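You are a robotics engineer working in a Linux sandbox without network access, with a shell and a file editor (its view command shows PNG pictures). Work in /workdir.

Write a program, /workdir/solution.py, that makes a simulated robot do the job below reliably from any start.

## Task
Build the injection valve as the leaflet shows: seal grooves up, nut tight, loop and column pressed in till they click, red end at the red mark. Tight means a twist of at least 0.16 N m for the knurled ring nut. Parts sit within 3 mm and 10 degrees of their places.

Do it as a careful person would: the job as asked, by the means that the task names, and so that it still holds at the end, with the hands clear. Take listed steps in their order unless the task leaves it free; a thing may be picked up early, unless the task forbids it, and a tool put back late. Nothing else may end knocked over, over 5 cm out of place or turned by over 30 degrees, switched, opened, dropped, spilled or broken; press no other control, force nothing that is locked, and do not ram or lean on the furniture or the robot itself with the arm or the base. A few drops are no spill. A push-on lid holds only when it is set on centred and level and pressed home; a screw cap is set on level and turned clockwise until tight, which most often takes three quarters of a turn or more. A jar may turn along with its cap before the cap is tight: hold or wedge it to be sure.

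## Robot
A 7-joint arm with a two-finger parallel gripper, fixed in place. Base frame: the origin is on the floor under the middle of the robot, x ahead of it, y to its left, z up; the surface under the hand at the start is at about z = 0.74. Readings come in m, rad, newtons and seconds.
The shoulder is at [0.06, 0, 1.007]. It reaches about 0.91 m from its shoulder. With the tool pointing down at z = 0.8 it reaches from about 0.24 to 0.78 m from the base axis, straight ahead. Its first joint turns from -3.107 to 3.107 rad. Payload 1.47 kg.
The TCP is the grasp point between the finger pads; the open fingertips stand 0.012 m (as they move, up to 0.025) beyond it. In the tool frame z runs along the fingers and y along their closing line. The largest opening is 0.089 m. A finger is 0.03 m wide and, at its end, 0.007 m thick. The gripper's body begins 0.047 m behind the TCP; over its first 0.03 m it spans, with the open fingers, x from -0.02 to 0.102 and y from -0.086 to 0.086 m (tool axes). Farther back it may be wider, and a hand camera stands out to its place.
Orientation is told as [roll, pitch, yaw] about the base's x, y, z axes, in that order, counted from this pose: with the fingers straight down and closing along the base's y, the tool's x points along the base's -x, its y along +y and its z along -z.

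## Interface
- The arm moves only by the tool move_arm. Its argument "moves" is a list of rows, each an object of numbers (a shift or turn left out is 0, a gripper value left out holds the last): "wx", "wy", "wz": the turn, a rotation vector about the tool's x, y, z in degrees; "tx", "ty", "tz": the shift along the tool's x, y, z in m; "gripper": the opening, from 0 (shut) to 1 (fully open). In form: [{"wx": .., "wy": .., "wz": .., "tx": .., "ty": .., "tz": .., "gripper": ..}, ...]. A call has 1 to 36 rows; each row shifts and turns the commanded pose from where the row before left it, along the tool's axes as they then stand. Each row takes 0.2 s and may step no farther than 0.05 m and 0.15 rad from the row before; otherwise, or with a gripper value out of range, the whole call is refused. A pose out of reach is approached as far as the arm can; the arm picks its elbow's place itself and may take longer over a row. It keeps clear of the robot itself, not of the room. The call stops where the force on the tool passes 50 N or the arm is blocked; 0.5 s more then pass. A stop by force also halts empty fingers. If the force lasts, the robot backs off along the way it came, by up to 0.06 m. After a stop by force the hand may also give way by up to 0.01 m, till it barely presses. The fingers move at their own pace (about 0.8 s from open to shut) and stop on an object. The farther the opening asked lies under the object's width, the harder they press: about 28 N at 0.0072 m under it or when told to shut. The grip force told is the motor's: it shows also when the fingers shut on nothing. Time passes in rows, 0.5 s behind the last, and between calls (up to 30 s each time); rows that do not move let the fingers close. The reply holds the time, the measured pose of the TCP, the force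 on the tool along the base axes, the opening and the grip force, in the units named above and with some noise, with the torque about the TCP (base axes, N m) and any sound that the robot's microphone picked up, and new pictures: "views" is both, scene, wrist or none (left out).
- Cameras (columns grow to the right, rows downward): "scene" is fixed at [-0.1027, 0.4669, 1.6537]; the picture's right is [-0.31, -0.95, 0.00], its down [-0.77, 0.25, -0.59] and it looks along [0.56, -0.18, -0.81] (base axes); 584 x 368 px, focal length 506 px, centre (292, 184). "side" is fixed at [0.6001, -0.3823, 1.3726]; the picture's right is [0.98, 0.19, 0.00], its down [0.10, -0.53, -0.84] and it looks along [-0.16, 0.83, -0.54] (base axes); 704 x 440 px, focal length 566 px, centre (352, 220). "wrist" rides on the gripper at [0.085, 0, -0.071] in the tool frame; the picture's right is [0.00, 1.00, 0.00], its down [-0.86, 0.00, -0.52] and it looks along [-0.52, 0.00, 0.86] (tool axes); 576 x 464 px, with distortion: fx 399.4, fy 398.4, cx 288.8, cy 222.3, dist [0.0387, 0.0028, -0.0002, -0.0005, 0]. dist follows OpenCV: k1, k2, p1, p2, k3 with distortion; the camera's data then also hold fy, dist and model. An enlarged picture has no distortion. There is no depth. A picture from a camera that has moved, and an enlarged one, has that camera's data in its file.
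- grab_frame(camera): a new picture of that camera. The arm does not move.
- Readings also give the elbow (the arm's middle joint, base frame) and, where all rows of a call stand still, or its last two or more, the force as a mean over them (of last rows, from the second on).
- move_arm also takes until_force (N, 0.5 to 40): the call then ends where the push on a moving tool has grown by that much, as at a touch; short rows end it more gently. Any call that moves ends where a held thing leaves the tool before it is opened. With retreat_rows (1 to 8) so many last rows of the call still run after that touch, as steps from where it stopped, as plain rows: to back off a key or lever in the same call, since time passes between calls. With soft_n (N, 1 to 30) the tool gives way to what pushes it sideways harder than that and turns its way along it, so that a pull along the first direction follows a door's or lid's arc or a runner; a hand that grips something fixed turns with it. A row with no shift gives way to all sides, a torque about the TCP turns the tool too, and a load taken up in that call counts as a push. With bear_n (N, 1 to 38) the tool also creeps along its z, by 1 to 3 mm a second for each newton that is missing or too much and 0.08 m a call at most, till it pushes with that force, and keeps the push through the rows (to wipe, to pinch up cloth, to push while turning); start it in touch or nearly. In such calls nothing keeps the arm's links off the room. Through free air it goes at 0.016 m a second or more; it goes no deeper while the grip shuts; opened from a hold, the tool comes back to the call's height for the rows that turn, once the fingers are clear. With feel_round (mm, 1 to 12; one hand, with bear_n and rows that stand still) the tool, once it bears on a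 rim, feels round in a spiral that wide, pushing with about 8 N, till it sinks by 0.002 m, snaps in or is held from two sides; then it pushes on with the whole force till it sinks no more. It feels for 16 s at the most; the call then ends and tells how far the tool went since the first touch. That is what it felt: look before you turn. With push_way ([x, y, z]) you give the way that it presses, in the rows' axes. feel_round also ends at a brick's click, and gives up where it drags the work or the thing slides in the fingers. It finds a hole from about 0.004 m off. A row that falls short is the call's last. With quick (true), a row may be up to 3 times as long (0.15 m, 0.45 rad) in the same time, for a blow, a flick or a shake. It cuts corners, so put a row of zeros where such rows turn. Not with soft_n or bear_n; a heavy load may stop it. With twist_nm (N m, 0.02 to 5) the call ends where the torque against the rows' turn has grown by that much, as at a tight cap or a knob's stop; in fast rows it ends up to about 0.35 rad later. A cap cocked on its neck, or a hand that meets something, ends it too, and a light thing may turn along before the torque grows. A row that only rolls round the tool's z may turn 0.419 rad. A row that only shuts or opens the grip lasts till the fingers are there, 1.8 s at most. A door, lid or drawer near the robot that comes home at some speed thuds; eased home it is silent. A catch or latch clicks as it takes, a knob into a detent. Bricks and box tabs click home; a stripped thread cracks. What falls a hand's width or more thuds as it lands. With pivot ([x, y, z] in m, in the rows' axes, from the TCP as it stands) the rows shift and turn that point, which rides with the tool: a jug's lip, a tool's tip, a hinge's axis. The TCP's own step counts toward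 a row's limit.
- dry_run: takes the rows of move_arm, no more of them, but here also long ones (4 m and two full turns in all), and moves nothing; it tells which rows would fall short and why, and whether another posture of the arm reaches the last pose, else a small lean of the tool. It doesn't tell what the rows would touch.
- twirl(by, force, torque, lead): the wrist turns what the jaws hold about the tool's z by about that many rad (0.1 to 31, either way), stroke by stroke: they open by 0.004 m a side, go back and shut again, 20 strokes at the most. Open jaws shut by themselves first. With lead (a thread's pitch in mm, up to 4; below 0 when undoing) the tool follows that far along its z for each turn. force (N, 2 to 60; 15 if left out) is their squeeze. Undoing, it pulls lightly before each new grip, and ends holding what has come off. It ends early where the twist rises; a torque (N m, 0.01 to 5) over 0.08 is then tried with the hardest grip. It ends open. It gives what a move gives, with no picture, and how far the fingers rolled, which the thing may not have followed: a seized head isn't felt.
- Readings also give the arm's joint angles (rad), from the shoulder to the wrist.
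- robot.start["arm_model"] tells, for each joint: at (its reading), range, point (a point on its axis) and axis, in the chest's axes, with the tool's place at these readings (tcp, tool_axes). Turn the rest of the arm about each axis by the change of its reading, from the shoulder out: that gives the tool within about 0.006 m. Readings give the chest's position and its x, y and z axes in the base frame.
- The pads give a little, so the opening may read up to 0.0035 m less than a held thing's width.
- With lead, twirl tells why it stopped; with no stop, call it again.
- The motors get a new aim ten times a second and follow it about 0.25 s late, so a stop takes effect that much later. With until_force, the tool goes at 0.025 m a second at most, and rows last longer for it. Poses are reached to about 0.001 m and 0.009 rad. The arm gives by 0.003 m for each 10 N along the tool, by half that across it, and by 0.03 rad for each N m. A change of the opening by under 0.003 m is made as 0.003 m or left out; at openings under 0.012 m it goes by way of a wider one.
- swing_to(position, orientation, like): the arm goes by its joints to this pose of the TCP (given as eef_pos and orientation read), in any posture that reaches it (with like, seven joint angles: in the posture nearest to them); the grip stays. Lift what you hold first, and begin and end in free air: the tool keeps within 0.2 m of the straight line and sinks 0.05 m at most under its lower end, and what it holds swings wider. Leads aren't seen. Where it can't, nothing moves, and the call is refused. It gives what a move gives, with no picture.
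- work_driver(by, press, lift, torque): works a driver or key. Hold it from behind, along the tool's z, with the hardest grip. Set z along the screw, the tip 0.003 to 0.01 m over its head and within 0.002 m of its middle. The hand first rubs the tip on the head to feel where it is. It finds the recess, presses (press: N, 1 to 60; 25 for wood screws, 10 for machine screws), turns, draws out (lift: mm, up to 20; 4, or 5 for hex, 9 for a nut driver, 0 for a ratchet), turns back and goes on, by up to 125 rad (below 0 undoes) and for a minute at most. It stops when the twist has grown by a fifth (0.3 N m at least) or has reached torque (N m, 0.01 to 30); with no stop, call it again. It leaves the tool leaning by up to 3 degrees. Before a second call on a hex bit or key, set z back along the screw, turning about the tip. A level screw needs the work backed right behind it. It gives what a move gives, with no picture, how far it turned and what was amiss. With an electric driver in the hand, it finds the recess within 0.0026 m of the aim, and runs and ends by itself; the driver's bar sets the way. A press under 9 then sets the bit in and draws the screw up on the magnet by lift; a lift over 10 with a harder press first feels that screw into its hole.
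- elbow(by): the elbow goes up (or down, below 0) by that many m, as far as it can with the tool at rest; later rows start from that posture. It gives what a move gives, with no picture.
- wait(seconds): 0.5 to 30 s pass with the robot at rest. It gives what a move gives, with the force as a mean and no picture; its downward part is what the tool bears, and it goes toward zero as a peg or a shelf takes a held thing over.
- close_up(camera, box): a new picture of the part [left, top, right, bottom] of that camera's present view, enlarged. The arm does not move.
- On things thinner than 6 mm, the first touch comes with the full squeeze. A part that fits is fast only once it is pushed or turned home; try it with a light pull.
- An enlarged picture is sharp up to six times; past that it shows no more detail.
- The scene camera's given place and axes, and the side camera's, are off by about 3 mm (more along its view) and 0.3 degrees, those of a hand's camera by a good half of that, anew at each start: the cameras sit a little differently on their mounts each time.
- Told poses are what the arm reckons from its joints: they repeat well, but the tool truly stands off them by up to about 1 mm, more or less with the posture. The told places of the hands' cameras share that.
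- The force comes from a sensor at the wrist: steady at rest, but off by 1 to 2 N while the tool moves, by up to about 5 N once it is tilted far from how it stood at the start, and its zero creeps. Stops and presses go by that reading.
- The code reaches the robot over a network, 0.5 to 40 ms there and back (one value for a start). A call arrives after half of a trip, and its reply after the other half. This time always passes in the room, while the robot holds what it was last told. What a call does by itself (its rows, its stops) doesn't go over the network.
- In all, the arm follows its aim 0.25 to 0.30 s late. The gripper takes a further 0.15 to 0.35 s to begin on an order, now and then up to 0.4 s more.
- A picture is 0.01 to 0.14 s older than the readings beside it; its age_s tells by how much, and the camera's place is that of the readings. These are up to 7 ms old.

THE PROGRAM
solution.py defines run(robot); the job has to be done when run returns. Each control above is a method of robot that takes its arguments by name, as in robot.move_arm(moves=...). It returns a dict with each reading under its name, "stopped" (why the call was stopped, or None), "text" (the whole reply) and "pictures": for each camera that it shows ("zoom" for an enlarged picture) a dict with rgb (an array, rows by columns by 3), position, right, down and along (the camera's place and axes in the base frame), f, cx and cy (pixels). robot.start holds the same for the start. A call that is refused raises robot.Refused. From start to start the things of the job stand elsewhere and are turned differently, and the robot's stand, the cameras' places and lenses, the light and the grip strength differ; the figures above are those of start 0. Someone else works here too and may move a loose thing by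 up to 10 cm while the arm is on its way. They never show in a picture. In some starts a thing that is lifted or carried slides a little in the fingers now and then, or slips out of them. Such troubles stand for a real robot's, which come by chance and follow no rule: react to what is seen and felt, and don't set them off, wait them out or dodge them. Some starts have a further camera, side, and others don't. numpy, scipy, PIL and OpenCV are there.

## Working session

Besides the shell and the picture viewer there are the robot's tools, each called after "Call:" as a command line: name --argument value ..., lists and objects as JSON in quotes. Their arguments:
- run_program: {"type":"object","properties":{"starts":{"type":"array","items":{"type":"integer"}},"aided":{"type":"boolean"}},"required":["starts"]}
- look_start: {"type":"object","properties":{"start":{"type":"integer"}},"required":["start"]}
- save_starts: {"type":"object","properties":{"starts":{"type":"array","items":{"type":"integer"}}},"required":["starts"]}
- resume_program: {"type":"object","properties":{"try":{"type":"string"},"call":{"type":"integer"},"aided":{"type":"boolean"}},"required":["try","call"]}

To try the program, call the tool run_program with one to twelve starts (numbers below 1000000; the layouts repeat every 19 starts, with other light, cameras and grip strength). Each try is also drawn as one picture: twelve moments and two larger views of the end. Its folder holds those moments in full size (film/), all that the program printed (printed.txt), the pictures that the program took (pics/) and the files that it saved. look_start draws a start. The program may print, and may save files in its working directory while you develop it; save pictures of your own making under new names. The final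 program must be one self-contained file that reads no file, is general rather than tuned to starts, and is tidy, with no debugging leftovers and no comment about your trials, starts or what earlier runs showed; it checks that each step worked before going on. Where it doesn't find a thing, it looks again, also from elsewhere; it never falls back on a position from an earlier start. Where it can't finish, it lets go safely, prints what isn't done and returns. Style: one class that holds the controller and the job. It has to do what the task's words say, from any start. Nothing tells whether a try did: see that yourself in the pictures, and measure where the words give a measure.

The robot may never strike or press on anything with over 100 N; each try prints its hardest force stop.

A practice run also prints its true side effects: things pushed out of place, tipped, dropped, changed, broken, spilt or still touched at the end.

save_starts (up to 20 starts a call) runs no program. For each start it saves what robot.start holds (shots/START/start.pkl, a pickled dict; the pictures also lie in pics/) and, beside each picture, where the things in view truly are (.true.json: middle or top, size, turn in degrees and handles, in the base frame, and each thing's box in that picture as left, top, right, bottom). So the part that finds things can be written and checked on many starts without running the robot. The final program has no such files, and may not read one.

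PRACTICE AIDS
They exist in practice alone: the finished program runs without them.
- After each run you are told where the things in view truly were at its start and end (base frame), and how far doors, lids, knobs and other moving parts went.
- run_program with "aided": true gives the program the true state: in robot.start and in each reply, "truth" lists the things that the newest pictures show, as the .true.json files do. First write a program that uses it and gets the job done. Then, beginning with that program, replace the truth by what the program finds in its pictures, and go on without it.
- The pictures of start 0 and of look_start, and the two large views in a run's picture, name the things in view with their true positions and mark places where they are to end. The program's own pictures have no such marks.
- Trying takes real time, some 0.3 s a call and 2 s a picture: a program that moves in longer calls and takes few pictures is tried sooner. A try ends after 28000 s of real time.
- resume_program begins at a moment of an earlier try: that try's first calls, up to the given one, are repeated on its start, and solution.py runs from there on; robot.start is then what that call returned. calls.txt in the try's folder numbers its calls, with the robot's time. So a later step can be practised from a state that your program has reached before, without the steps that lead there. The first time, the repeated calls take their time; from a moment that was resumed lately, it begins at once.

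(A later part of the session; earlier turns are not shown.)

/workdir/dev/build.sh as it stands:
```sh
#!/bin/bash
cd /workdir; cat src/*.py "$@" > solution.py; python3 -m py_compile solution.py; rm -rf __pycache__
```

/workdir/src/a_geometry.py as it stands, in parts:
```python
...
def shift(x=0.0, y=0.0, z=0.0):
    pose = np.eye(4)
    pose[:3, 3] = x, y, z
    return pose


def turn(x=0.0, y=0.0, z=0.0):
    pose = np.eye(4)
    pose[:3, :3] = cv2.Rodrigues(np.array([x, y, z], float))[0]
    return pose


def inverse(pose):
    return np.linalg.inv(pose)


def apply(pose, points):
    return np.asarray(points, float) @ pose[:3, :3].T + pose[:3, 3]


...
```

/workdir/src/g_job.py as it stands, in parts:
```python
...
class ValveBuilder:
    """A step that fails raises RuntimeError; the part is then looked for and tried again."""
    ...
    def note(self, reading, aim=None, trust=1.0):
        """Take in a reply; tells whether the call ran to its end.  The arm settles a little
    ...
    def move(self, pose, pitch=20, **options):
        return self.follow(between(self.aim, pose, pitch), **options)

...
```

Call:
run_program --starts '[0,1,4,5,6,7]' --aided true

```text
start 0: the program ran to its end; ended at 401 s after 239 calls; force stops 0; side effects: none; picture: runs/018_start0/film.png
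truly, at the start (base frame, m): thrust bearing middle [0.411, 0.308, 0.744], turned 45.0 degrees; rotor shaft middle [0.521, 0.471, 0.759], turned -120.0 degrees; rotor seal middle [0.303, 0.606, 0.744], turned 69.0 degrees; stator ring middle [0.353, 0.367, 0.753], turned 87.0 degrees; stator middle [0.299, 0.425, 0.751], turned -48.0 degrees; waste vial middle [0.616, 0.475, 0.764], turned -150.0 degrees; knurled ring nut middle [0.501, 0.158, 0.765], turned -86.0 degrees; sample loop middle [0.472, 0.606, 0.788], turned -22.0 degrees; trap column middle [0.638, 0.266, 0.747], turned 54.0 degrees; yellow stopcock middle [0.644, 0.197, 0.775], turned -45.0 degrees; blue stopcock middle [0.675, 0.166, 0.775], turned -45.0 degrees; blue sorbent cartridge middle [0.678, 0.231, 0.777], turned -45.0 degrees
truly, at the end (base frame, m): thrust bearing middle [0.392, 0.47, 0.817], turned 45.0 degrees; rotor shaft middle [0.392, 0.47, 0.818], turned -45.0 degrees; rotor seal middle [0.392, 0.47, 0.835], turned 135.0 degrees; stator ring middle [0.392, 0.47, 0.826], turned 135.0 degrees; stator middle [0.393, 0.47, 0.85], turned -45.0 degrees; waste vial middle [0.616, 0.475, 0.764], turned -150.0 degrees; knurled ring nut middle [0.393, 0.47, 0.827], turned -53.0 degrees; sample loop middle [0.392, 0.469, 0.886], turned -46.0 degrees; trap column middle [0.638, 0.266, 0.747], turned 54.0 degrees; valve parts stand middle [0.448, 0.616, 0.752], turned -22.0 degrees; valve leaflet middle [0.738, 0.642, 0.873], turned -31.0 degrees; blue sorbent cartridge middle [0.678, 0.231, 0.777], turned -45.0 degrees; yellow stopcock middle [0.644, 0.197, 0.775], turned -45.0 degrees; blue fraction tube middle [0.709, 0.262, 0.789], turned -45.0 degrees
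install loop: it didn't click | install loop: it didn't click | install loop: it didn't click | install loop: it didn't click | install loop: it didn't click | install loop: it didn't click | install loop: it didn't click | Not fitted: sample loop, trap column, waste vial

start 1: the program ran to its end; ended at 623 s after 454 calls; force stops 0; side effects: none; picture: runs/018_start1/film.png
truly, at the start (base frame, m): thrust bearing middle [0.609, 0.049, 0.744], turned -115.0 degrees; rotor shaft middle [0.642, 0.1, 0.759], turned -6.0 degrees; rotor seal middle [0.537, 0.407, 0.744], turned 117.0 degrees; stator ring middle [0.7, 0.175, 0.753], turned 130.0 degrees; stator middle [0.776, 0.045, 0.751], turned -46.0 degrees; waste vial middle [0.689, 0.101, 0.764], turned 83.0 degrees; knurled ring nut middle [0.362, 0.104, 0.765], turned 93.0 degrees; sample loop middle [0.673, 0.267, 0.788], turned -88.0 degrees; trap column middle [0.397, 0.235, 0.747], turned 179.0 degrees
truly, at the end (base frame, m): thrust bearing middle [0.56, 0.305, 0.817], turned -85.0 degrees; rotor shaft middle [0.56, 0.305, 0.818], turned -90.0 degrees; rotor seal middle [0.56, 0.305, 0.835], turned 90.0 degrees; stator ring middle [0.56, 0.305, 0.826], turned 90.0 degrees; stator middle [0.56, 0.305, 0.85], turned -90.0 degrees; waste vial middle [0.689, 0.101, 0.764], turned 83.0 degrees; knurled ring nut middle [0.56, 0.305, 0.826], turned 107.0 degrees; sample loop middle [0.56, 0.305, 0.885], turned -89.0 degrees; trap column middle [0.534, 0.212, 0.797], turned -90.0 degrees; valve parts stand middle [0.672, 0.292, 0.752], turned -88.0 degrees; yellow stopcock middle [0.544, -0.066, 0.775], turned -90.0 degrees; blue sorbent cartridge middle [0.593, -0.066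, 0.777], turned -90.0 degrees; blue fraction tube middle [0.637, -0.066, 0.789], turned -90.0 degrees; blue stopcock middle [0.544, -0.11, 0.775], turned -90.0 degrees; red fraction tube middle [0.637, -0.11, 0.789], turned -90.0 degrees; vacuum gauge middle [0.681, -0.11, 0.788], turned -90.0 degrees
install loop: it doesn't go in | install loop: it didn't click | install loop: it didn't click | install loop: it didn't click | install column: it didn't click | install column: it didn't click | install column: it didn't click | install column: it didn't click | install column: it didn't click | install column: it didn't click | install column: it didn't click | Not fitted: trap column, waste vial

start 4: the program ran to its end; ended at 431 s after 266 calls; force stops 0; side effects: none; picture: runs/018_start4/film.png
truly, at the start (base frame, m): thrust bearing middle [0.66, 0.522, 0.744], turned 125.0 degrees; rotor shaft middle [0.276, 0.514, 0.759], turned -124.0 degrees; rotor seal middle [0.334, 0.549, 0.744], turned -129.0 degrees; stator ring middle [0.517, 0.705, 0.753], turned 80.0 degrees; stator middle [0.31, 0.44, 0.751], turned 61.0 degrees; waste vial middle [0.461, 0.338, 0.764], turned -151.0 degrees; knurled ring nut middle [0.429, 0.194, 0.765], turned -156.0 degrees; sample loop middle [0.448, 0.594, 0.788], turned -58.0 degrees; trap column middle [0.602, 0.309, 0.747], turned -107.0 degrees; valve parts stand middle [0.435, 0.615, 0.752], turned -58.0 degrees
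truly, at the end (base frame, m): thrust bearing middle [0.463, 0.471, 0.817], turned 125.0 degrees; rotor shaft middle [0.463, 0.47, 0.818], turned 135.0 degrees; rotor seal middle [0.463, 0.471, 0.835], turned 135.0 degrees; stator ring middle [0.463, 0.47, 0.826], turned 135.0 degrees; stator middle [0.463, 0.47, 0.85], turned 134.0 degrees; waste vial middle [0.461, 0.338, 0.764], turned -151.0 degrees; knurled ring nut middle [0.463, 0.47, 0.827], turned -133.0 degrees; sample loop middle [0.463, 0.47, 0.886], turned -46.0 degrees; trap column middle [0.602, 0.309, 0.747], turned -107.0 degrees; valve parts stand middle [0.435, 0.615, 0.752], turned -58.0 degrees; valve leaflet middle [0.785, 0.671, 0.873], turned -49.0 degrees; blue sorbent cartridge middle [0.749, 0.231, 0.777], turned -45.0 degrees; yellow stopcock middle [0.715, 0.197, 0.775], turned -45.0 degrees; blue fraction tube middle [0.78, 0.262, 0.789], turned -45.0 degrees
install loop: it didn't click | install loop: it didn't click | install loop: it didn't click | install loop: it didn't click | install loop: it didn't click | install loop: it didn't click | install loop: it didn't click | Not fitted: sample loop, trap column, waste vial

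start 5: the program ran to its end; ended at 541 s after 370 calls; force stops 0; side effects: none; picture: runs/018_start5/film.png
truly, at the start (base frame, m): thrust bearing middle [0.571, 0.24, 0.744], turned 80.0 degrees; rotor shaft middle [0.523, 0.517, 0.759], turned 149.0 degrees; rotor seal middle [0.18, 0.376, 0.744], turned -40.0 degrees; stator ring middle [0.3, 0.437, 0.753], turned 164.0 degrees; stator middle [0.655, 0.247, 0.751], turned -108.0 degrees; waste vial middle [0.627, 0.428, 0.764], turned -54.0 degrees; knurled ring nut middle [0.499, 0.13, 0.765], turned 133.0 degrees; sample loop middle [0.438, 0.569, 0.788], turned -63.0 degrees; trap column middle [0.57, 0.428, 0.747], turned 135.0 degrees
truly, at the end (base frame, m): thrust bearing middle [0.428, 0.435, 0.817], turned 94.0 degrees; rotor shaft middle [0.428, 0.435, 0.818], turned 135.0 degrees; rotor seal middle [0.428, 0.435, 0.835], turned -45.0 degrees; stator ring middle [0.428, 0.435, 0.826], turned 135.0 degrees; stator middle [0.428, 0.435, 0.85], turned 135.0 degrees; waste vial middle [0.627, 0.428, 0.764], turned -54.0 degrees; knurled ring nut middle [0.428, 0.435, 0.826], turned 163.0 degrees; sample loop middle [0.428, 0.435, 0.885], turned -44.0 degrees; trap column middle [0.475, 0.351, 0.797], turned -45.0 degrees; valve parts stand middle [0.426, 0.591, 0.752], turned -63.0 degrees; yellow stopcock middle [0.679, 0.161, 0.775], turned -45.0 degrees; valve leaflet middle [0.715, 0.559, 0.873], turned -52.0 degrees; blue sorbent cartridge middle [0.714, 0.196, 0.777], turned -45.0 degrees; blue fraction tube middle [0.745, 0.227, 0.789], turned -45.0 degrees; blue stopcock middle [0.71, 0.13, 0.775], turned -45.0 degrees; yellow sorbent cartridge middle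 [0.745, 0.165, 0.777], turned -45.0 degrees
install loop: it doesn't go in | install column: it slipped out of the fingers | install column: it didn't click | install column: it didn't click | install column: it didn't click | install column: it didn't click | install column: it didn't click | install column: it didn't click | Not fitted: trap column, waste vial

start 6: the program ran to its end; ended at 394 s after 242 calls; force stops 0; side effects: none; picture: runs/018_start6/film.png
truly, at the start (base frame, m): thrust bearing middle [0.322, 0.591, 0.744], turned -34.0 degrees; rotor shaft middle [0.465, 0.737, 0.759], turned 18.0 degrees; rotor seal middle [0.29, 0.456, 0.744], turned 145.0 degrees; stator ring middle [0.429, 0.269, 0.753], turned 54.0 degrees; stator middle [0.256, 0.397, 0.751], turned 55.0 degrees; waste vial middle [0.563, 0.461, 0.764], turned 23.0 degrees; knurled ring nut middle [0.387, 0.204, 0.765], turned 139.0 degrees; sample loop middle [0.445, 0.584, 0.788], turned -39.0 degrees; trap column middle [0.544, 0.294, 0.747], turned 58.0 degrees
truly, at the end (base frame, m): thrust bearing middle [0.393, 0.47, 0.817], turned -49.0 degrees; rotor shaft middle [0.392, 0.47, 0.818], turned -45.0 degrees; rotor seal middle [0.392, 0.47, 0.835], turned 135.0 degrees; stator ring middle [0.393, 0.47, 0.826], turned 135.0 degrees; stator middle [0.392, 0.47, 0.85], turned 135.0 degrees; waste vial middle [0.563, 0.461, 0.764], turned 23.0 degrees; knurled ring nut middle [0.393, 0.47, 0.826], turned 154.0 degrees; sample loop middle [0.392, 0.47, 0.886], turned -47.0 degrees; trap column middle [0.544, 0.294, 0.747], turned 58.0 degrees; valve parts stand middle [0.426, 0.6, 0.752], turned -39.0 degrees; valve leaflet middle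 [0.729, 0.613, 0.873], turned -60.0 degrees; blue sorbent cartridge middle [0.678, 0.231, 0.777], turned -45.0 degrees; yellow stopcock middle [0.644, 0.197, 0.775], turned -45.0 degrees; blue fraction tube middle [0.709, 0.262, 0.789], turned -45.0 degrees
install loop: it didn't click | install loop: it didn't click | install loop: it didn't click | install loop: it didn't click | install loop: it didn't click | install loop: it didn't click | install loop: it didn't click | Not fitted: sample loop, trap column, waste vial

start 7: the program ran to its end; ended at 407 s after 246 calls; force stops 0; side effects: none; picture: runs/018_start7/film.png
truly, at the start (base frame, m): thrust bearing middle [0.165, 0.41, 0.744], turned 1.0 degrees; rotor shaft middle [0.416, 0.573, 0.759], turned -28.0 degrees; rotor seal middle [0.228, 0.398, 0.744], turned 128.0 degrees; stator ring middle [0.468, 0.528, 0.753], turned 39.0 degrees; stator middle [0.286, 0.42, 0.751], turned 142.0 degrees; waste vial middle [0.547, 0.597, 0.764], turned -102.0 degrees; knurled ring nut middle [0.469, 0.336, 0.765], turned -60.0 degrees; sample loop middle [0.376, 0.653, 0.788], turned -24.0 degrees; trap column middle [0.535, 0.469, 0.747], turned 124.0 degrees; valve parts stand middle [0.353, 0.664, 0.752], turned -24.0 degrees
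truly, at the end (base frame, m): thrust bearing middle [0.357, 0.506, 0.817], turned -30.0 degrees; rotor shaft middle [0.357, 0.506, 0.818], turned -45.0 degrees; rotor seal middle [0.357, 0.506, 0.835], turned 135.0 degrees; stator ring middle [0.357, 0.506, 0.826], turned -45.0 degrees; stator middle [0.357, 0.505, 0.85], turned 135.0 degrees; waste vial middle [0.547, 0.597, 0.764], turned -102.0 degrees; knurled ring nut middle [0.357, 0.506, 0.827], turned -52.0 degrees; sample loop middle [0.357, 0.505, 0.886], turned -44.0 degrees; trap column middle [0.535, 0.469, 0.747], turned 124.0 degrees; valve parts stand middle [0.353, 0.664, 0.752], turned -24.0 degrees; blue sorbent cartridge middle [0.643, 0.266, 0.777], turned -45.0 degrees; yellow stopcock middle [0.609, 0.232, 0.775], turned -45.0 degrees; blue fraction tube middle [0.674, 0.298, 0.789], turned -45.0 degrees; valve leaflet middle [0.693, 0.728, 0.873], turned -48.0 degrees
install loop: it didn't click | install loop: it didn't click | install loop: it didn't click | install loop: it didn't click | install loop: it didn't click | install loop: it didn't click | install loop: it didn't click | Not fitted: sample loop, trap column, waste vial
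```

```bash
cd /workdir; cat > dev/lg.sh <<'E'
#!/bin/bash
# lg.sh run from-pattern lines
sed -n "/$2/,\$p" /workdir/runs/$1/log.txt | grep -v "${4:-^   o}" | cut -c1-210 | head -n $3
E
chmod +x dev/lg.sh; dev/lg.sh 018_start0 'choose_grip loop' 28; echo; dev/lg.sh 018_start1 'choose_grip loop' 90
```

```text
[268] choose_grip loop direct tilt 8>8 open 43 held [-5.9 -0.  58.5] y90.0 t8.0
[281]  F[ 0.7  0.3 -0.4] T[-0.04, 0.1, 0.01] w33.9 part [-40.7 151.8  26.6] y23.2 t0.0 :: 
[284]  F[ 0.7  0.1 -0.2] T[-0.01, 0.1, 0.01] w33.9 part [  1.1   0.2 130.5] y-0.1 t0.1 :: 
[284] measure_held held [-5.7 -0.3 58.9] y90.3 t8.1 ERR[ 0.9 -0.9 -0.7] true y-45.0 t0
[285]  F[ 0.4  0.  -0.3] T[0.0, 0.06, 0.01] w33.9 part [ -0.3  -1.  123.3] y-0.1 t0.2 :: 
[286]  F[0.3 0.  0.1] T[-0.02, 0.05, 0.0] w33.9 part [  0.8  -0.2 123.2] y-0.1 t0.2 :: 
[288]  F[-0.3 -1.   4.4] T[-0.06, 0.12, 0.01] w33.9 part [  0.5   0.4 114.6] y-0.1 t0.0 :: 
[291] inspect loop [0.68 1.52 0.01] ERR[ 0.9 -0.7 -0.1] true y-45.0 t0
[293]  F[ 0.4  0.1 -0.2] T[-0.03, 0.06, 0.0] w0.0 tool [392.4 469.4 953.1] y44.9 t0.1 :: 
[294]  F[ 0.5  0.1 -0.1] T[-0.02, 0.07, 0.0] w0.0 tool [392.4 469.2 953. ] y44.9 t0.1 :: 
[295]  F[0.7 0.4 0. ] T[-0.07, 0.11, 0.0] w0.0 tool [393.3 469.1 943.7] y44.9 t0.1 :: 
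[296]  F[0.7 0.  1.5] T[-0.02, 0.12, 0.0] w0.0 tool [393.3 469.6 940.5] y44.9 t0.1 :: 
[298]  F[0.6 0.1 5.9] T[-0.07, 0.17, 0.0] w0.0 tool [393.3 469.5 940.5] y44.9 t0.4 :: 
[299]  F[0.6 0.6 7.8] T[-0.01, 0.13, 0.0] w0.0 tool [393.1 468.9 940.2] y44.9 t0.6 :: 
[300]  F[ 1.1  0.2 10.3] T[-0.05, 0.11, 0.0] w0.0 tool [392.7 469.1 940.1] y44.9 t0.7 :: 
[302]  F[ 1.3  0.6 12.3] T[0.01, 0.09, 0.0] w0.0 tool [392.1 468.4 940.4] y44.9 t0.9 :: 
[303]  F[ 0.8  0.2 14.8] T[-0.05, 0.09, 0.0] w0.0 tool [392.  468.5 940.3] y44.9 t1.0 :: 
[305]  F[ 0.6  0.  -0.1] T[-0.01, 0.09, 0.0] w0.0 tool [392.5 468.6 941. ] y44.9 t0.0 :: 
[306] inspect loop [0.8  1.31 0.02] ERR[ 0.1 -0.3 -0.4] true y-44.0 t0
install loop: it didn't click
[306 cpu2] attempt === ('loop',) False
[308]  F[0.5 0.3 0.2] T[-0.05, 0.07, 0.0] w0.0 tool [392.5 469.9 952.7] y44.9 t0.0 :: 
[309]  F[0.3 0.2 0.2] T[-0.03, 0.05, 0.01] w0.0 tool [392.4 469.8 952.9] y44.9 t0.0 :: 
[310]  F[0.4 0.  0. ] T[-0.01, 0.06, 0.01] w0.0 tool [393.6 468.5 943.7] y44.9 t0.0 :: 
[311]  F[ 0.8 -0.3  0. ] T[0.03, 0.12, 0.01] w0.0 tool [392.5 470.  943.8] y44.9 t0.0 :: 
[312]  F[ 0.5 -0.1  1.8] T[-0.04, 0.08, 0.0] w0.0 tool [393.3 468.9 940.4] y44.9 t0.1 :: 
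[314]  F[0.1 0.  5.6] T[-0.06, 0.07, 0.0] w0.0 tool [393.3 468.8 940.3] y44.9 t0.3 :: 
[315]  F[0.2 0.  7.8] T[0.0, 0.07, 0.01] w0.0 tool [393.2 468.5 940.3] y44.9 t0.5 :: 

[313] choose_grip loop direct tilt -0>0 open 43 held [ 0. -0. 59.] y90.0 t0.0
[325]  F[ 0.1 -0.4  0.1] T[0.05, 0.01, 0.0] w33.9 part [ 37.4 113.9  27.1] y2.2 t0.0 :: 
[328]  F[ 0.4 -0.3  0.1] T[0.03, 0.07, -0.01] w33.9 part [  0.1  -0.5 129.1] y0.0 t0.2 :: 
[328] measure_held held [-0.4  0.4 59.1] y90.2 t0.3 ERR[ 1.1 -0.4 -0.4] true y-90.0 t1
[329]  F[ 0.6 -0.2  0.4] T[0.02, 0.09, 0.01] w33.9 part [ -0.7   1.1 123.8] y0.0 t0.2 :: 
[330]  F[ 0.3 -0.3  0.1] T[0.04, 0.05, 0.0] w33.9 part [ -0.1   0.6 123.4] y0.0 t0.2 :: 
[332]  F[ 0.3 -0.9  0.1] T[0.12, 0.04, 0.01] w33.9 part [ -0.1   0.9 120. ] y0.0 t0.3 :: stopped in row 7: FORCE
[332]  F[ 0.3 -0.5  0. ] T[0.06, 0.05, -0.01] w33.9 part [  0.1  -0.1 129.9] y-0.1 t0.3 :: 
[334]  F[ 0.3 -0.6  0.2] T[0.08, 0.04, 0.0] w33.9 part [  0.1  -0.2 129.6] y0.0 t0.3 :: 
[334] measure_held held [-1.4  0.9 59.4] y89.8 t1.0 ERR[ 0.2 -1.6 -1. ] true y-90.0 t1
[335]  F[0.7 0.  0. ] T[0.0, 0.08, 0.0] w33.9 part [  0.3  -0.  123.1] y-0.2 t0.2 :: 
[337]  F[ 0.5 -0.2  0.1] T[0.02, 0.07, -0.01] w33.9 part [  0.3  -0.  119. ] y-0.2 t0.1 :: stopped in row 7: FORCE
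[338]  F[ 0.1 -0.5 -0.2] T[0.07, 0.0, 0.0] w33.9 part [  0.2   0.3 130.4] y-0.2 t0.2 :: 
[339]  F[ 0.2 -0.4 -0.1] T[0.04, 0.02, 0.0] w33.9 part [ -0.1   0.1 129.9] y-0.1 t0.3 :: 
[339] measure_held held [-1.9  0.5 59.3] y89.8 t1.4 ERR[ 0.7 -0.7 -0.3] true y-90.0 t1
[340]  F[ 0.2 -0.5  0. ] T[0.06, 0.02, 0.0] w33.9 part [  0.4   0.6 123.4] y-0.1 t0.3 :: 
[342]  F[ 0.3 -0.6  0.2] T[0.09, 0.04, 0.0] w33.9 part [  0.3   1.  119.5] y-0.1 t0.3 :: stopped in row 7: FORCE
[343]  F[ 0.3 -0.8 -0.2] T[0.11, 0.03, -0.01] w33.9 part [  0.1   0.8 129.6] y0.4 t0.2 :: 
[344]  F[ 0.2 -0.4 -0.2] T[0.05, 0.03, 0.0] w33.9 part [  0.5   0.1 129.9] y-0.1 t0.2 :: 
[344] measure_held held [-2.1  0.4 59.5] y89.1 t1.3 ERR[ 0.7 -0.5 -0.6] true y-90.0 t1
[346]  F[ 0.2 -0.7  0.2] T[0.1, 0.03, -0.01] w33.9 part [ -0.7  -0.7 123.6] y0.0 t0.1 :: 
[348]  F[ 0.4 -0.7  0.1] T[0.09, 0.06, 0.0] w33.9 part [ -0.4   0.2 118.6] y0.0 t0.2 :: stopped in row 7: FORCE
[348]  F[ 0.2 -0.6  0. ] T[0.07, 0.01, 0.0] w33.9 part [ -0.4  -0.9 130.4] y0.0 t0.1 :: 
[350]  F[ 0.3 -0.6  0.1] T[0.08, 0.05, 0.0] w33.9 part [ -0.3  -0.2 130. ] y0.1 t0.5 :: 
[350] measure_held held [-2.5  0.6 59.5] y89.1 t1.6 ERR[ 0.1 -0.9 -0.3] true y-91.0 t1
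[351]  F[ 0.5 -0.5 -0.1] T[0.07, 0.08, 0.0] w33.9 part [ -1.7   0.4 123.4] y0.1 t0.2 :: 
[353]  F[ 0.4 -0.9  0.1] T[0.06, 0.07, 0.0] w33.9 part [ -1.5   0.4 119.9] y0.1 t0.1 :: stopped in row 7: FORCE
[354]  F[ 0.2 -0.6  0.1] T[0.08, 0.03, -0.01] w33.9 part [ -2.   -0.1 130.7] y-0.3 t0.1 :: 
[355]  F[ 0.1 -0.5 -0.2] T[0.06, 0.01, 0.01] w33.9 part [  0.6  -1.  129.4] y-0.4 t0.4 :: 
[355] measure_held held [-2.7  0.8 59.7] y89.0 t2.1 ERR[ 0.3 -0.7 -1.1] true y-91.0 t3
[356]  F[ 0.4 -0.6 -0.2] T[0.07, 0.06, 0.0] w33.9 part [ -0.    0.7 123.6] y0.2 t0.2 :: 
[358]  F[ 0.5 -0.7 -0.4] T[0.09, 0.07, 0.01] w33.9 part [  0.2   0.5 118.7] y0.2 t0.2 :: stopped in row 7: FORCE
[359]  F[ 0.2 -0.6 -0.3] T[0.08, 0.01, 0.0] w33.9 part [  0.1   0.5 129.7] y0.2 t0.2 :: 
install loop: it doesn't go in
[359 cpu5] attempt === ('loop',) False
[361]  F[ 0.3 -0.5 -0.2] T[0.06, 0.04, 0.0] w33.9 part [  0.2   0.4 144.6] y0.2 t0.2 :: 
[364]  F[ 1.2 -0.3 -0.6] T[0.05, 0.09, 0.05] w88.9 part [ 56.3  81.3 242.9] y24.2 t28.8 :: 
[366]  F[ 1.  -0.2 -0.4] T[0.04, 0.09, 0.05] w88.9 part [  0.6   9.3 242.4] y31.7 t29.2 :: 
[369]  F[ 1.  -0.4 -0.5] T[0.05, 0.08, 0.05] w88.9 part [120.8 158.8 243.4] y16.9 t29.2 :: 
[372]  F[ 1.  -0.8 -0.1] T[0.08, 0.1, 0.04] w88.9 part [304.6 -67.3 342.1] y0.9 t29.1 :: 
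[375]  F[ 0.9 -0.3 -0.5] T[0.05, 0.07, 0.04] w88.9 part [ 103.3 -116.9  343.1] y29.0 t29.2 :: 
[375 cpu3] search loop [559.8 302.9 860.3] y90.5 t0.5 up1.0 ERR[-0.3 -2.4  5.1] true y-91.0 t0
[375] choose_grip loop direct tilt 1>-0 open 43 held [ 0.1  0.  59. ] y-90.0 t0.2
[380]  F[ 0.2 -0.4 -0.1] T[0.06, 0.02, -0.01] w42.7 part [  1.3  -5.4 158.6] y1.9 t2.5 :: 
[383]  F[ 1.  -0.3 -0.8] T[0.06, 0.07, 0.05] w88.9 part [ 21.9 -33.  242.3] y32.5 t29.1 :: 
[385]  F[ 1.1  0.1 -0.8] T[0.02, 0.1, 0.04] w88.9 part [ -21.8 -112.1  243.5] y41.2 t28.9 :: 
[388]  F[ 1.1 -0.2 -0.5] T[0.03, 0.09, 0.04] w88.9 part [ 75.9  50.7 242.4] y23.6 t29.3 :: 
[388 cpu2] search loop [562.5 302.5 860.3] y90.0 t0.4 up1.0 ERR[ 2.6 -2.6  5.1] true y-91.0 t0
[388] choose_grip loop direct tilt 0>0 open 43 held [-0.2 -0.  59. ] y-90.0 t0.3
[392]  F[ 0.  -0.4  0.4] T[0.04, -0.02, -0.01] w43.0 part [  2.   -0.5 159.1] y1.0 t2.1 :: 
[393]  F[ 0.6 -0.4  0. ] T[0.04, 0.06, -0.01] w43.0 part [  1.1  -2.3 148.8] y0.2 t2.1 :: 
[396]  F[ 0.6 -0.7 -0.1] T[0.08, 0.07, 0.0] w43.0 part [  0.5  -2.5 115.8] y-0.2 t2.1 :: 
[398]  F[ 0.7 -0.4  0.1] T[0.07, 0.07, 0.0] w33.9 part [  0.4  -2.5 116.2] y-0.2 t2.1 :: 
[399]  F[ 0.5 -0.6 -0.1] T[0.08, 0.06, 0.0] w33.9 part [  0.1   0.7 126.9] y179.0 t0.2 :: 
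[400]  F[ 0.4 -0.6 -0.3] T[0.08, 0.05, 0.0] w33.9 part [  0.4   0.5 129.8] y-180.0 t0.2 :: 
[400] measure_held held [-0.3  0.8 59.6] y-90.5 t0.8 ERR[ 1.1 -0.8  0.9] true y-90.0 t0
[401]  F[ 0.2 -0.6 -0.1] T[0.08, 0.03, 0.01] w33.9 part [  0.   -0.6 122.7] y179.8 t0.1 :: 
[402]  F[ 0.2 -0.6 -0.2] T[0.07, 0.01, 0.0] w33.9 part [ -0.3   0.6 122.9] y-179.7 t0.1 :: 
[404]  F[ 0.4 -0.3 -0.1] T[0.03, 0.04, 0.0] w33.9 part [ -0.3   0.6 120.5] y-179.7 t0.1 :: stopped in row 6: FORCE
[405]  F[ 0.2 -0.5 -0.3] T[0.06, 0.02, 0.0] w33.9 part [  0.1  -0.5 129.8] y179.8 t0.0 :: 
[406]  F[ 0.3 -0.3 -0.2] T[0.04, 0.03, 0.0] w33.9 part [  0.1  -0.4 129.6] y179.8 t0.0 :: 
[406] measure_held held [-1.4  0.4 61.1] y-90.0 t0.4 ERR[ 0.2 -0.9 -1.1] true y-91.0 t0
[407]  F[ 0.4 -0.4 -0.4] T[0.06, 0.05, 0.01] w33.9 part [  0.    1.  124.4] y-179.9 t0.2 :: 
[408]  F[ 0.2 -0.4  0.1] T[0.05, 0.02, 0.01] w33.9 part [ -0.1   0.8 122.8] y-179.9 t0.2 :: 
[410]  F[ 0.5 -0.5  0. ] T[0.08, 0.05, 0.0] w33.9 part [ -0.3   0.6 119.6] y-179.9 t0.2 :: stopped in row 6: FORCE
[411]  F[ 0.5 -0.6 -0.1] T[0.07, 0.05, 0.0] w33.9 part [  0.2  -0.3 130. ] y-179.8 t0.3 :: 
[412]  F[ 0.3 -0.5 -0.2] T[0.06, 0.03, -0.01] w33.9 part [  0.   -0.  129.9] y-179.9 t0.3 :: 
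[412] measure_held held [-2.2  0.9 61.2] y-89.9 t0.7 ERR[ 0.3 -1.4 -0.5] true y-90.0 t1
[413]  F[ 0.5 -0.4 -0.1] T[0.05, 0.05, 0.0] w33.9 part [ -0.9   1.1 123.6] y180.0 t0.4 :: 
[415]  F[ 0.4 -1.   0.7] T[0.09, 0.08, 0.0] w33.9 part [ -0.9   1.8 120.2] y180.0 t0.2 :: stopped in row 7: FORCE
[416]  F[ 0.2 -0.6 -0.3] T[0.08, 0.02, 0.0] w33.9 part [  0.9   0.5 129.5] y180.0 t0.4 :: 
[417]  F[ 0.3 -0.7 -0.3] T[0.08, 0.04, 0.0] w33.9 part [  0.4  -1.4 129.1] y180.0 t0.5 :: 
[417] measure_held held [-2.4  0.8 61.1] y-89.7 t1.2 ERR[ 0.7 -1.1 -1.2] true y-90.0 t2
[419]  F[ 0.2 -0.3 -0.5] T[0.04, 0.01, 0.0] w33.9 part [  0.2  -0.7 123.7] y179.8 t0.2 :: 
[421]  F[-0.9 -1.3  4.7] T[0.03, 0.11, 0.0] w33.9 part [ -0.3   0.3 114.6] y179.8 t0.3 :: 
[424] inspect loop [0.29 1.11 0.01] ERR[ 0.9 -1.3 -0.5] true y-90.0 t0
[427]  F[ 0.3 -0.6 -0.3] T[0.07, 0.03, 0.0] w0.0 tool [561.3 304.  952.7] y29.6 t0.2 :: 
[428]  F[ 0.5 -0.5 -0.2] T[0.05, 0.05, 0.0] w0.0 tool [561.3 303.9 952.6] y29.6 t0.2 :: 
[429]  F[ 0.3 -0.5  0. ] T[0.06, 0.03, 0.01] w0.0 tool [561.7 303.9 941.9] y29.6 t0.1 :: 
[430]  F[ 0.3 -0.4  0.3] T[0.04, 0.03, 0.0] w0.0 tool [560.7 303.8 943. ] y29.6 t0.2 :: 
[431]  F[-0.1 -0.7  2.8] T[0.06, 0.03, 0.0] w0.0 tool [561.9 303.3 940.9] y29.8 t0.2 :: 
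[432]  F[ 1.3 -0.3  5.3] T[0.06, 0.0, 0.0] w0.0 tool [561.2 303.2 940.9] y29.8 t0.3 :: 
[434]  F[ 1.2 -0.3  7.8] T[0.03, 0.02, -0.01] w0.0 tool [561.  303.2 940.9] y29.8 t0.4 :: 
[435]  F[ 1.6 -0.4 10.1] T[0.06, -0.01, 0.0] w0.0 tool [560.5 303.2 940.8] y29.8 t0.6 :: 
[436]  F[ 1.1 -0.5 12.8] T[0.03, 0.02, 0.0] w0.0 tool [560.6 303.2 940.7] y29.8 t0.7 :: 
[437]  F[ 0.7 -0.1 14.6] T[0.05, 0.01, 0.0] w0.0 tool [560.1 302.5 940.6] y29.8 t0.9 :: 
[440]  F[ 0.3 -0.3 -0.1] T[0.04, 0.03, 0.0] w0.0 tool [560.4 303.2 943. ] y29.8 t0.2 :: 
[441] inspect loop [0.24 1.71 0.02] ERR[ 0.8 -1.2  0.1] true y-89.0 t0
install loop: it didn't click
[441 cpu9] attempt === ('loop',) False
```

```bash
cd /workdir && grep -n ' 3[23][0-9]\.' runs/018_start1/calls.txt | cut -c1-150 | head -24; dev/lg.sh 018_start5 'choose_grip loop' 200 | grep -v ' w0.0\| w88' | head -n 75 | cut -c1-150
```

```text
183:183 321.5 s move_arm
184:184 323.4 s move_arm
185:185 324.7 s move_arm
186:186 327.5 s move_arm
187:187 327.6 s close_up
188:188 328.0 s close_up
189:189 328.9 s move_arm
190:190 329.6 s move_arm
191:191 331.5 s move_arm
192:192 332.4 s move_arm
193:193 333.6 s move_arm
194:194 333.6 s close_up
195:195 334.1 s close_up
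196:196 334.9 s move_arm
197:197 336.9 s move_arm
198:198 337.8 s move_arm
199:199 339.0 s move_arm
200:200 339.0 s close_up
201:201 339.4 s close_up
[284] choose_grip loop direct tilt -0>0 open 43 held [ 0. -0. 59.] y90.0 t0.0
[297]  F[ 0.2 -0.3 -0.2] T[0.05, 0.03, -0.01] w33.9 part [-87.7 101.1  27.2] y-18.1 t0.0 :: 
[301]  F[ 0.3 -0.3 -0.5] T[0.04, 0.05, 0.0] w33.9 part [ -0.1  -0.5 129.6] y-0.0 t0.4 :: 
[301] measure_held held [ 0.1 -0.  59. ] y90.6 t0.1 ERR[ 1.5  0.1 -0.9] true y-45.0 t0
[302]  F[ 0.5 -0.2  0.2] T[0.02, 0.08, -0.01] w33.9 part [ -0.8   0.4 123.2] y-0.4 t0.2 :: 
[304]  F[ 0.6  0.  -0.4] T[-0.01, 0.09, -0.01] w33.9 part [ -1.3   0.9 119.7] y0.1 t0.1 :: stopped in row 8: FORCE
[306]  F[ 0.3 -0.1 -0.1] T[0.0, 0.05, -0.01] w33.9 part [  0.7  -0.3 129.7] y0.1 t0.2 :: 
[307]  F[ 0.6 -0.3 -0.4] T[0.03, 0.08, -0.01] w33.9 part [  0.6  -0.3 129.4] y0.1 t0.2 :: 
[307] measure_held held [-1.8  0.3 59. ] y90.6 t2.1 ERR[ 1.   0.  -0.8] true y-45.0 t2
[308]  F[ 0.3 -0.1  0.2] T[0.01, 0.06, 0.0] w33.9 part [ -0.1   0.7 124. ] y-0.3 t0.3 :: 
[310]  F[-0.1  0.  -0.1] T[-0.01, 0.0, -0.01] w33.9 part [ -0.6   0.8 119.5] y-0.2 t0.3 :: stopped in row 7: FORCE
[311]  F[ 0.4 -0.1 -0.1] T[0.0, 0.05, -0.01] w33.9 part [ -0.5  -0.4 129.4] y-0.1 t0.3 :: 
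[312]  F[ 0.  -0.1 -0.1] T[0.01, 0.0, -0.01] w33.9 part [ -0.4  -0.4 129.3] y-0.1 t0.3 :: 
[312] measure_held held [-2.6  0.1 58.9] y90.6 t3.1 ERR[ 1.6  0.3 -0.8] true y-45.0 t2
[314]  F[0.  0.1 0.1] T[-0.02, 0.0, -0.01] w33.9 part [  0.4   0.3 123.7] y0.1 t0.4 :: 
[315]  F[ 0.3 -0.1  0. ] T[0.01, 0.04, 0.0] w33.9 part [  0.3   0.2 123.4] y0.1 t0.4 :: 
[317]  F[ 0.   0.3 -0.4] T[-0.04, 0.0, -0.01] w33.9 part [  0.3   0.7 118.9] y0.0 t0.1 :: stopped in row 7: FORCE
[318]  F[ 0.4 -0.4 -0.1] T[0.05, 0.06, -0.01] w33.9 part [  0.1   0.3 130.4] y0.0 t0.1 :: 
[319]  F[ 0.5 -0.5  0. ] T[0.07, 0.07, 0.0] w33.9 part [  0.1   0.3 130.4] y0.0 t0.1 :: 
[319] measure_held held [-3.2  0.2 58.9] y90.5 t4.0 ERR[ 1.4  0.5 -0.8] true y-45.0 t1
[320]  F[-0.1 -0.2 -0.3] T[0.03, -0.01, -0.01] w33.9 part [ -1.3  -1.1 123. ] y0.1 t0.2 :: 
[322]  F[ 0.5 -0.3  0.3] T[0.04, 0.07, -0.01] w33.9 part [ -0.8  -0.6 119.1] y0.1 t0.1 :: stopped in row 7: FORCE
[323]  F[ 0.  -0.1 -0.3] T[0.0, -0.01, -0.01] w33.9 part [ -1.8  -1.7 129.7] y0.1 t0.3 :: 
[324]  F[ 0.2 -0.2  0.1] T[0.01, 0.03, 0.0] w33.9 part [  0.1  -0.6 129.6] y0.1 t0.3 :: 
[324] measure_held held [-3.2  0.3 58.6] y90.3 t4.0 ERR[ 0.9  0.2 -0.3] true y-45.0 t1
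[326]  F[ 0.2  0.1 -0.1] T[-0.02, 0.03, 0.0] w33.9 part [ -1.6   0.9 122.6] y-0.1 t0.3 :: 
[328]  F[-0.1 -0.9  0.2] T[0.0, 0.01, 0.01] w33.9 part [ -1.5   1.7 120.1] y-0.1 t0.2 :: stopped in row 7: FORCE
[329]  F[-0.1 -0.4 -0.3] T[0.05, -0.02, 0.0] w33.9 part [ -1.9  -0.7 130.2] y-0.2 t0.4 :: 
[330]  F[ 0.4 -0.2  0.1] T[0.01, 0.07, 0.0] w33.9 part [  0.5   0.2 129.9] y-0.2 t0.3 :: 
[330] measure_held held [-4.6 -0.3 58.5] y90.3 t5.5 ERR[ 0.9  0.1 -0.2] true y-45.0 t2
[332]  F[ 0.2 -0.1  0. ] T[0.01, 0.03, 0.01] w33.9 part [ -0.9  -1.5 123.4] y0.4 t0.1 :: 
[332]  F[ 0.4 -0.5  0.2] T[0.06, 0.06, 0.01] w33.9 part [  0.3  -1.1 123.1] y0.4 t0.1 :: 
[335]  F[ 0.1 -0.2  0.1] T[0.03, 0.01, 0.0] w33.9 part [ -0.2   0.4 118.8] y0.1 t0.3 :: stopped in row 8: FORCE
[336]  F[-0.2 -0.2  0. ] T[0.02, -0.02, 0.0] w33.9 part [ -0.   -2.5 130.3] y0.1 t0.3 :: 
install loop: it doesn't go in
[336 cpu4] attempt === ('loop',) False
[337]  F[0.3 0.1 0.1] T[-0.01, 0.05, 0.0] w33.9 part [ -0.1  -1.8 145.1] y0.1 t0.3 :: 
[346 cpu2] search loop [428.5 437.  859. ] y132.6 t0.4 up1.0 ERR[0.6 2.2 3.7] true y-46.0 t0
[346] choose_grip loop direct tilt 0>0 open 43 held [-0.2 -0.  59. ] y-90.0 t0.3
[350]  F[ 0.2  0.  -0.2] T[0.0, 0.03, -0.01] w44.0 part [ -2.5  -3.8 158.1] y-2.4 t5.5 :: 
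[351]  F[0.1 0.1 0. ] T[-0.01, 0.01, 0.0] w44.0 part [ -0.1  -4.3 149.7] y-1.8 t6.2 :: 
[352]  F[-0.1  0.   0.1] T[0.0, -0.02, 0.0] w44.0 part [ -1.2  -4.8 149.8] y-1.7 t6.2 :: 
[355]  F[ 0.3 -0.3  0. ] T[0.05, 0.04, 0.0] w44.0 part [ -0.5  -5.  116.2] y-1.2 t6.2 :: 
[356]  F[ 0.2 -0.5  0. ] T[0.07, 0.01, 0.0] w33.9 part [ -0.6  -5.  116.3] y-1.2 t6.2 :: 
[357]  F[ 0.3 -0.2 -0.1] T[0.02, 0.04, -0.01] w33.9 part [ -0.2  -0.5 125.8] y178.8 t0.9 :: 
[358]  F[0.3 0.2 0.1] T[-0.03, 0.04, 0.0] w33.9 part [ -0.2   0.1 129.5] y179.7 t0.1 :: 
[358] measure_held held [-0.2 -0.2 60.2] y-89.6 t1.0 ERR[ 1.6  0.3 -1.2] true y-45.0 t1
[360]  F[-0.1 -0.2 -0.1] T[0.03, -0.02, 0.0] w33.9 part [ -0.7   0.4 123.3] y-179.9 t0.2 :: 
[362]  F[-0.4 -0.9  2.9] T[0.0, 0.06, 0.0] w33.9 part [ -0.2   0.8 114.2] y-179.9 t0.3 :: 
[365] inspect loop [0.31 1.16 0.01] ERR[ 1.1  0.7 -0.3] true y-44.0 t0
[380] inspect loop [0.42 0.29 0.01] ERR[ 1.   0.4 -0.2] true y-44.0 t0
[380] press_home True F[ 0.2 -0.1 -0.1] T[0.0, 0.02, 0.0] w45.6 tool [428.8 435.3 978.9] y44.8 t0.2
[380 cpu4] attempt === ('loop',) True
[380] choose_grip column direct tilt -8>-8 open 25 held [-28.7   0.   25.7] y-90.0 t81.7
[392]  F[ 0.3 -0.1 -0.6] T[0.01, 0.06, -0.01] w16.0 part [104.4  95.2  17.2] y-90.3 t89.8 :: 
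[399]  F[ 0.2 -0.4 -0.3] T[0.04, 0.01, 0.0] w16.0 part [ 91.9 -26.   73.4] y90.1 t89.8 :: 
[399] measure_held held [-28.9  -0.8  26. ] y-88.6 t81.6 ERR[ 1.8 -0.4  0.7] true y-46.0 t0
[401]  F[ 0.2 -0.3 -0.3] T[0.02, 0.02, 0.0] w16.0 part [ 92.2 -25.2  72.9] y89.9 t90.0 :: 
[401] measure_held held [-28.4  -0.7  26.2] y-89.8 t81.5 ERR[ 2.7 -1.   0.7] true y-45.0 t1
install column: it slipped out of the fingers
[402 cpu3] attempt === ('column',) False
[427 cpu3] search column [473.2 353.3 794.3] y43.2 t89.7 up-0.0 ERR[ 0.2  0.3 -2.7] true y-47.0 t105
[427] choose_grip column direct tilt -0>0 open 25 held [-41.   -0.   21.3] y-89.9 t89.7
[440]  F[ 0.4 -0.3 -0.6] T[0.02, 0.05, 0.0] w15.1 part [ 88.3 -25.   65. ] y88.5 t89.9 :: 
[441]  F[ 0.  -0.1 -0.6] T[-0.01, -0.02, 0.0] w15.1 part [ 91.7 -26.3  73. ] y90.2 t89.9 :: 
[441] measure_held held [-39.9  -0.   21.3] y-90.5 t89.9 ERR[ 0.4  0.7 -0.6] true y-44.0 t104
[442]  F[0.1 0.3 0. ] T[-0.05, 0.0, 0.0] w15.1 part [ 92.1 -25.5  66.6] y90.1 t90.0 :: 
[444]  F[ 0.2 -0.1 -0.4] T[0.0, 0.02, 0.0] w15.1 part [ 91.7 -26.4  60.2] y90.1 t90.0 :: 
[447] inspect column [ 0.51 -1.11  0.  ] ERR[ 1.   0.6 -1.3] true y-45.0 t105
[462] inspect column [ 0.52 -0.98  0.  ] ERR[ 0.8  0.5 -1.2] true y-45.0 t105
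install column: it didn't click
[462 cpu5] attempt === ('column',) False
[478] inspect column [ 0.25 -0.86  0.01] ERR[ 0.7  0.7 -1.1] true y-45.0 t105
install column: it didn't click
[478] attempt === ('column',) False
```

```bash
cd /workdir && cat > dev/p_loop.py <<'E'

def run(robot):
    np.set_printoptions(suppress=True, precision=2, linewidth=200)
    b = ValveBuilder.__new__(ValveBuilder); b.robot = robot; b.holding = None; b.clicked = False
    b.note(robot.start); home = b.tool.copy()
    B = turn(z=np.radians(-90))
    out = []
    for dy in (-1.6, -0.8, 0, 0.8):
        for dx in (-1.2, -0.4, 0.4, 1.2):
            t = shift(*apply(B, [dx, dy, 0])) @ home
            b.move(t, 3); b.move(t, 3)
            p0 = apply(inverse(B), b.tool[:3, 3] - home[:3, 3]) + [-0.1, 0.6, 123.4]
            b.move(shift(z=-7) @ t, 0.5, trust=0, until_force=1.5)
            p1 = apply(inverse(B), b.tool[:3, 3] - home[:3, 3]) + [-0.1, 0.6, 123.4]
            print(np.round(p0[:2], 1), np.round(p1, 1), 'X' if b.reading['stopped'] else '')
            b.move(shift(z=home[2, 3] - b.tool[2, 3]) @ b.tool, 3)
E
dev/build.sh dev/p_loop.py
```

```text
(no output)
```

Call:
resume_program --try "018_start1" --call 190

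```text
start 1: the program ran to its end; ended at 404 s after 64 calls; force stops 0; side effects: iv loop is still touched; picture: runs/019_start1/film.png
truly, at the start (base frame, m): thrust bearing middle [0.609, 0.049, 0.744], turned -115.0 degrees; rotor shaft middle [0.642, 0.1, 0.759], turned -6.0 degrees; rotor seal middle [0.537, 0.407, 0.744], turned 117.0 degrees; stator ring middle [0.7, 0.175, 0.753], turned 130.0 degrees; stator middle [0.776, 0.045, 0.751], turned -46.0 degrees; waste vial middle [0.689, 0.101, 0.764], turned 83.0 degrees; knurled ring nut middle [0.362, 0.104, 0.765], turned 93.0 degrees; sample loop middle [0.673, 0.267, 0.788], turned -88.0 degrees; trap column middle [0.397, 0.235, 0.747], turned 179.0 degrees
truly, at the end (base frame, m): thrust bearing middle [0.56, 0.305, 0.817], turned -85.0 degrees; rotor shaft middle [0.56, 0.305, 0.818], turned -90.0 degrees; rotor seal middle [0.561, 0.305, 0.835], turned 90.0 degrees; stator ring middle [0.56, 0.305, 0.826], turned 90.0 degrees; stator middle [0.56, 0.305, 0.85], turned -90.0 degrees; waste vial middle [0.689, 0.101, 0.764], turned 83.0 degrees; knurled ring nut middle [0.56, 0.305, 0.826], turned 107.0 degrees; sample loop middle [0.562, 0.304, 0.895], turned -90.0 degrees; trap column middle [0.397, 0.235, 0.747], turned 179.0 degrees; valve parts stand middle [0.672, 0.292, 0.752], turned -88.0 degrees; blue sorbent cartridge middle [0.593, -0.066, 0.777], turned -90.0 degrees; yellow stopcock middle [0.544, -0.066, 0.775], turned -90.0 degrees; valve leaflet middle [0.94, 0.188, 0.873], turned -90.0 degrees; blue fraction tube middle [0.637, -0.066, 0.789], turned -90.0 degrees; blue stopcock middle [0.544, -0.11, 0.775], turned -90.0 degrees; red fraction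 tube middle [0.637, -0.11, 0.789], turned -90.0 degrees
[-0.9 -1.3] [ -0.4  -1.1 120.1] X
[-0.3 -1.1] [ -0.1  -0.7 119.6] X
[-0.1 -1.1] [ -0.   -1.  119.6] X
[ 1.  -0.7] [  0.7  -0.8 116.5] 
[-1.1 -0.6] [ -1.2  -0.4 120.8] X
[ 0.1 -0.5] [ -0.2   0.2 120.1] X
[-0.  -1.1] [  0.2  -0.8 119.5] X
[ 1.  -0.5] [  0.8  -0.2 119.9] X
[-1.3  0.9] [ -1.3   0.5 120.6] X
[-0.3  1. ] [ -1.1   0.8 120.5] X
[0.1 0.1] [  0.3   0.2 119.5] X
[1.2 1.1] [  0.8   1.4 120.9] X
[-0.9  1.3] [ -1.    1.6 120.9] X
[-1.   1.4] [ -0.8   1.4 120.6] X
[0.6 0.8] [  0.3   1.6 120.8] X
[2.  1.8] [  1.8   1.8 120.6] X
```

```bash
cd /workdir && grep 'calibrate\|inspect stator' runs/018_start1/log.txt | cut -c1-200; dev/lg.sh 018_start1 'choose_grip loop' 24 'zzz'
```

```text
[60 cpu2] calibrate mount [-0.31 -0.29  0.26] [-1.15 -1.89 -0.36] base [560.9 304.  740. ] y-90.3 t0.0
[197] inspect stator [0.59 0.41 0.  ] ERR[ 0.6 -1.4  0.1] true y-90.0 t0
[313] choose_grip loop direct tilt -0>0 open 43 held [ 0. -0. 59.] y90.0 t0.0
   o91 loop 0.54 n109 [674.6 265.8 756.8] y-88.1 t0.0 d[ 0.  -0.2 -0.2]
[325]  F[ 0.1 -0.4  0.1] T[0.05, 0.01, 0.0] w33.9 part [ 37.4 113.9  27.1] y2.2 t0.0 :: 
[328]  F[ 0.4 -0.3  0.1] T[0.03, 0.07, -0.01] w33.9 part [  0.1  -0.5 129.1] y0.0 t0.2 :: 
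   o92 loop 0.52 n107 [559.9 303.7 868.9] y-90.4 t0.5 d[-0.6 -0.2 -0.2]
   o93 loop 0.53 n111 [559.5 303.7 868.5] y-90.0 t0.5 d[-0.4 -0.2 -0.8]
   o94 loop 0.44 n94 [560.8 303.7 868. ] y-90.2 t4.4 d[ 0.4 -0.2  0.6]
   o95 loop 0.42 n84 [558.1 303.7 872.3] y-90.5 t6.5 d[-0.6 -0.2  0.1]
   o96 loop 0.41 n90 [562.6 303.7 868.6] y-90.1 t10.8 d[ 0.5 -0.2  0.2]
   o97 loop 0.34 n68 [556.5 303.6 873.4] y-89.9 t12.1 d[-0.9 -0.3 -0.4]
   o98 loop 0.26 n57 [565.1 303.6 865.5] y-90.6 t19.3 d[-1.7 -0.3 -0.8]
   o99 loop 0.27 n49 [556.2 303.7 866.5] y-89.9 t19.6 d[ 1.2 -0.2 -0.1]
[328] measure_held held [-0.4  0.4 59.1] y90.2 t0.3 ERR[ 1.1 -0.4 -0.4] true y-90.0 t1
   o100 stator 0.90 n113 [560.9 303.6 839.1] y89.9 t0.1 d[0.3 0.1 0. ]
[329]  F[ 0.6 -0.2  0.4] T[0.02, 0.09, 0.01] w33.9 part [ -0.7   1.1 123.8] y0.0 t0.2 :: 
[330]  F[ 0.3 -0.3  0.1] T[0.04, 0.05, 0.0] w33.9 part [ -0.1   0.6 123.4] y0.0 t0.2 :: 
[332]  F[ 0.3 -0.9  0.1] T[0.12, 0.04, 0.01] w33.9 part [ -0.1   0.9 120. ] y0.0 t0.3 :: stopped in row 7: FORCE
[332]  F[ 0.3 -0.5  0. ] T[0.06, 0.05, -0.01] w33.9 part [  0.1  -0.1 129.9] y-0.1 t0.3 :: 
[334]  F[ 0.3 -0.6  0.2] T[0.08, 0.04, 0.0] w33.9 part [  0.1  -0.2 129.6] y0.0 t0.3 :: 
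   o101 loop 0.52 n108 [559.7 303.4 869.3] y-89.9 t0.8 d[-1.  -0.5 -0.3]
   o102 loop 0.55 n114 [559.6 303.4 869.1] y-89.9 t0.7 d[-0.7 -0.5 -0.7]
   o103 loop 0.35 n76 [561.5 303.5 865.4] y-90.2 t6.7 d[ 2.6 -0.4  1.5]
   o104 loop 0.41 n81 [558.2 303.5 873.7] y-90.3 t7.6 d[-2.8 -0.4 -2.4]
   o105 loop 0.31 n68 [562.2 303.4 867.7] y-90.6 t12.0 d[ 2.1 -0.5  1.6]
```

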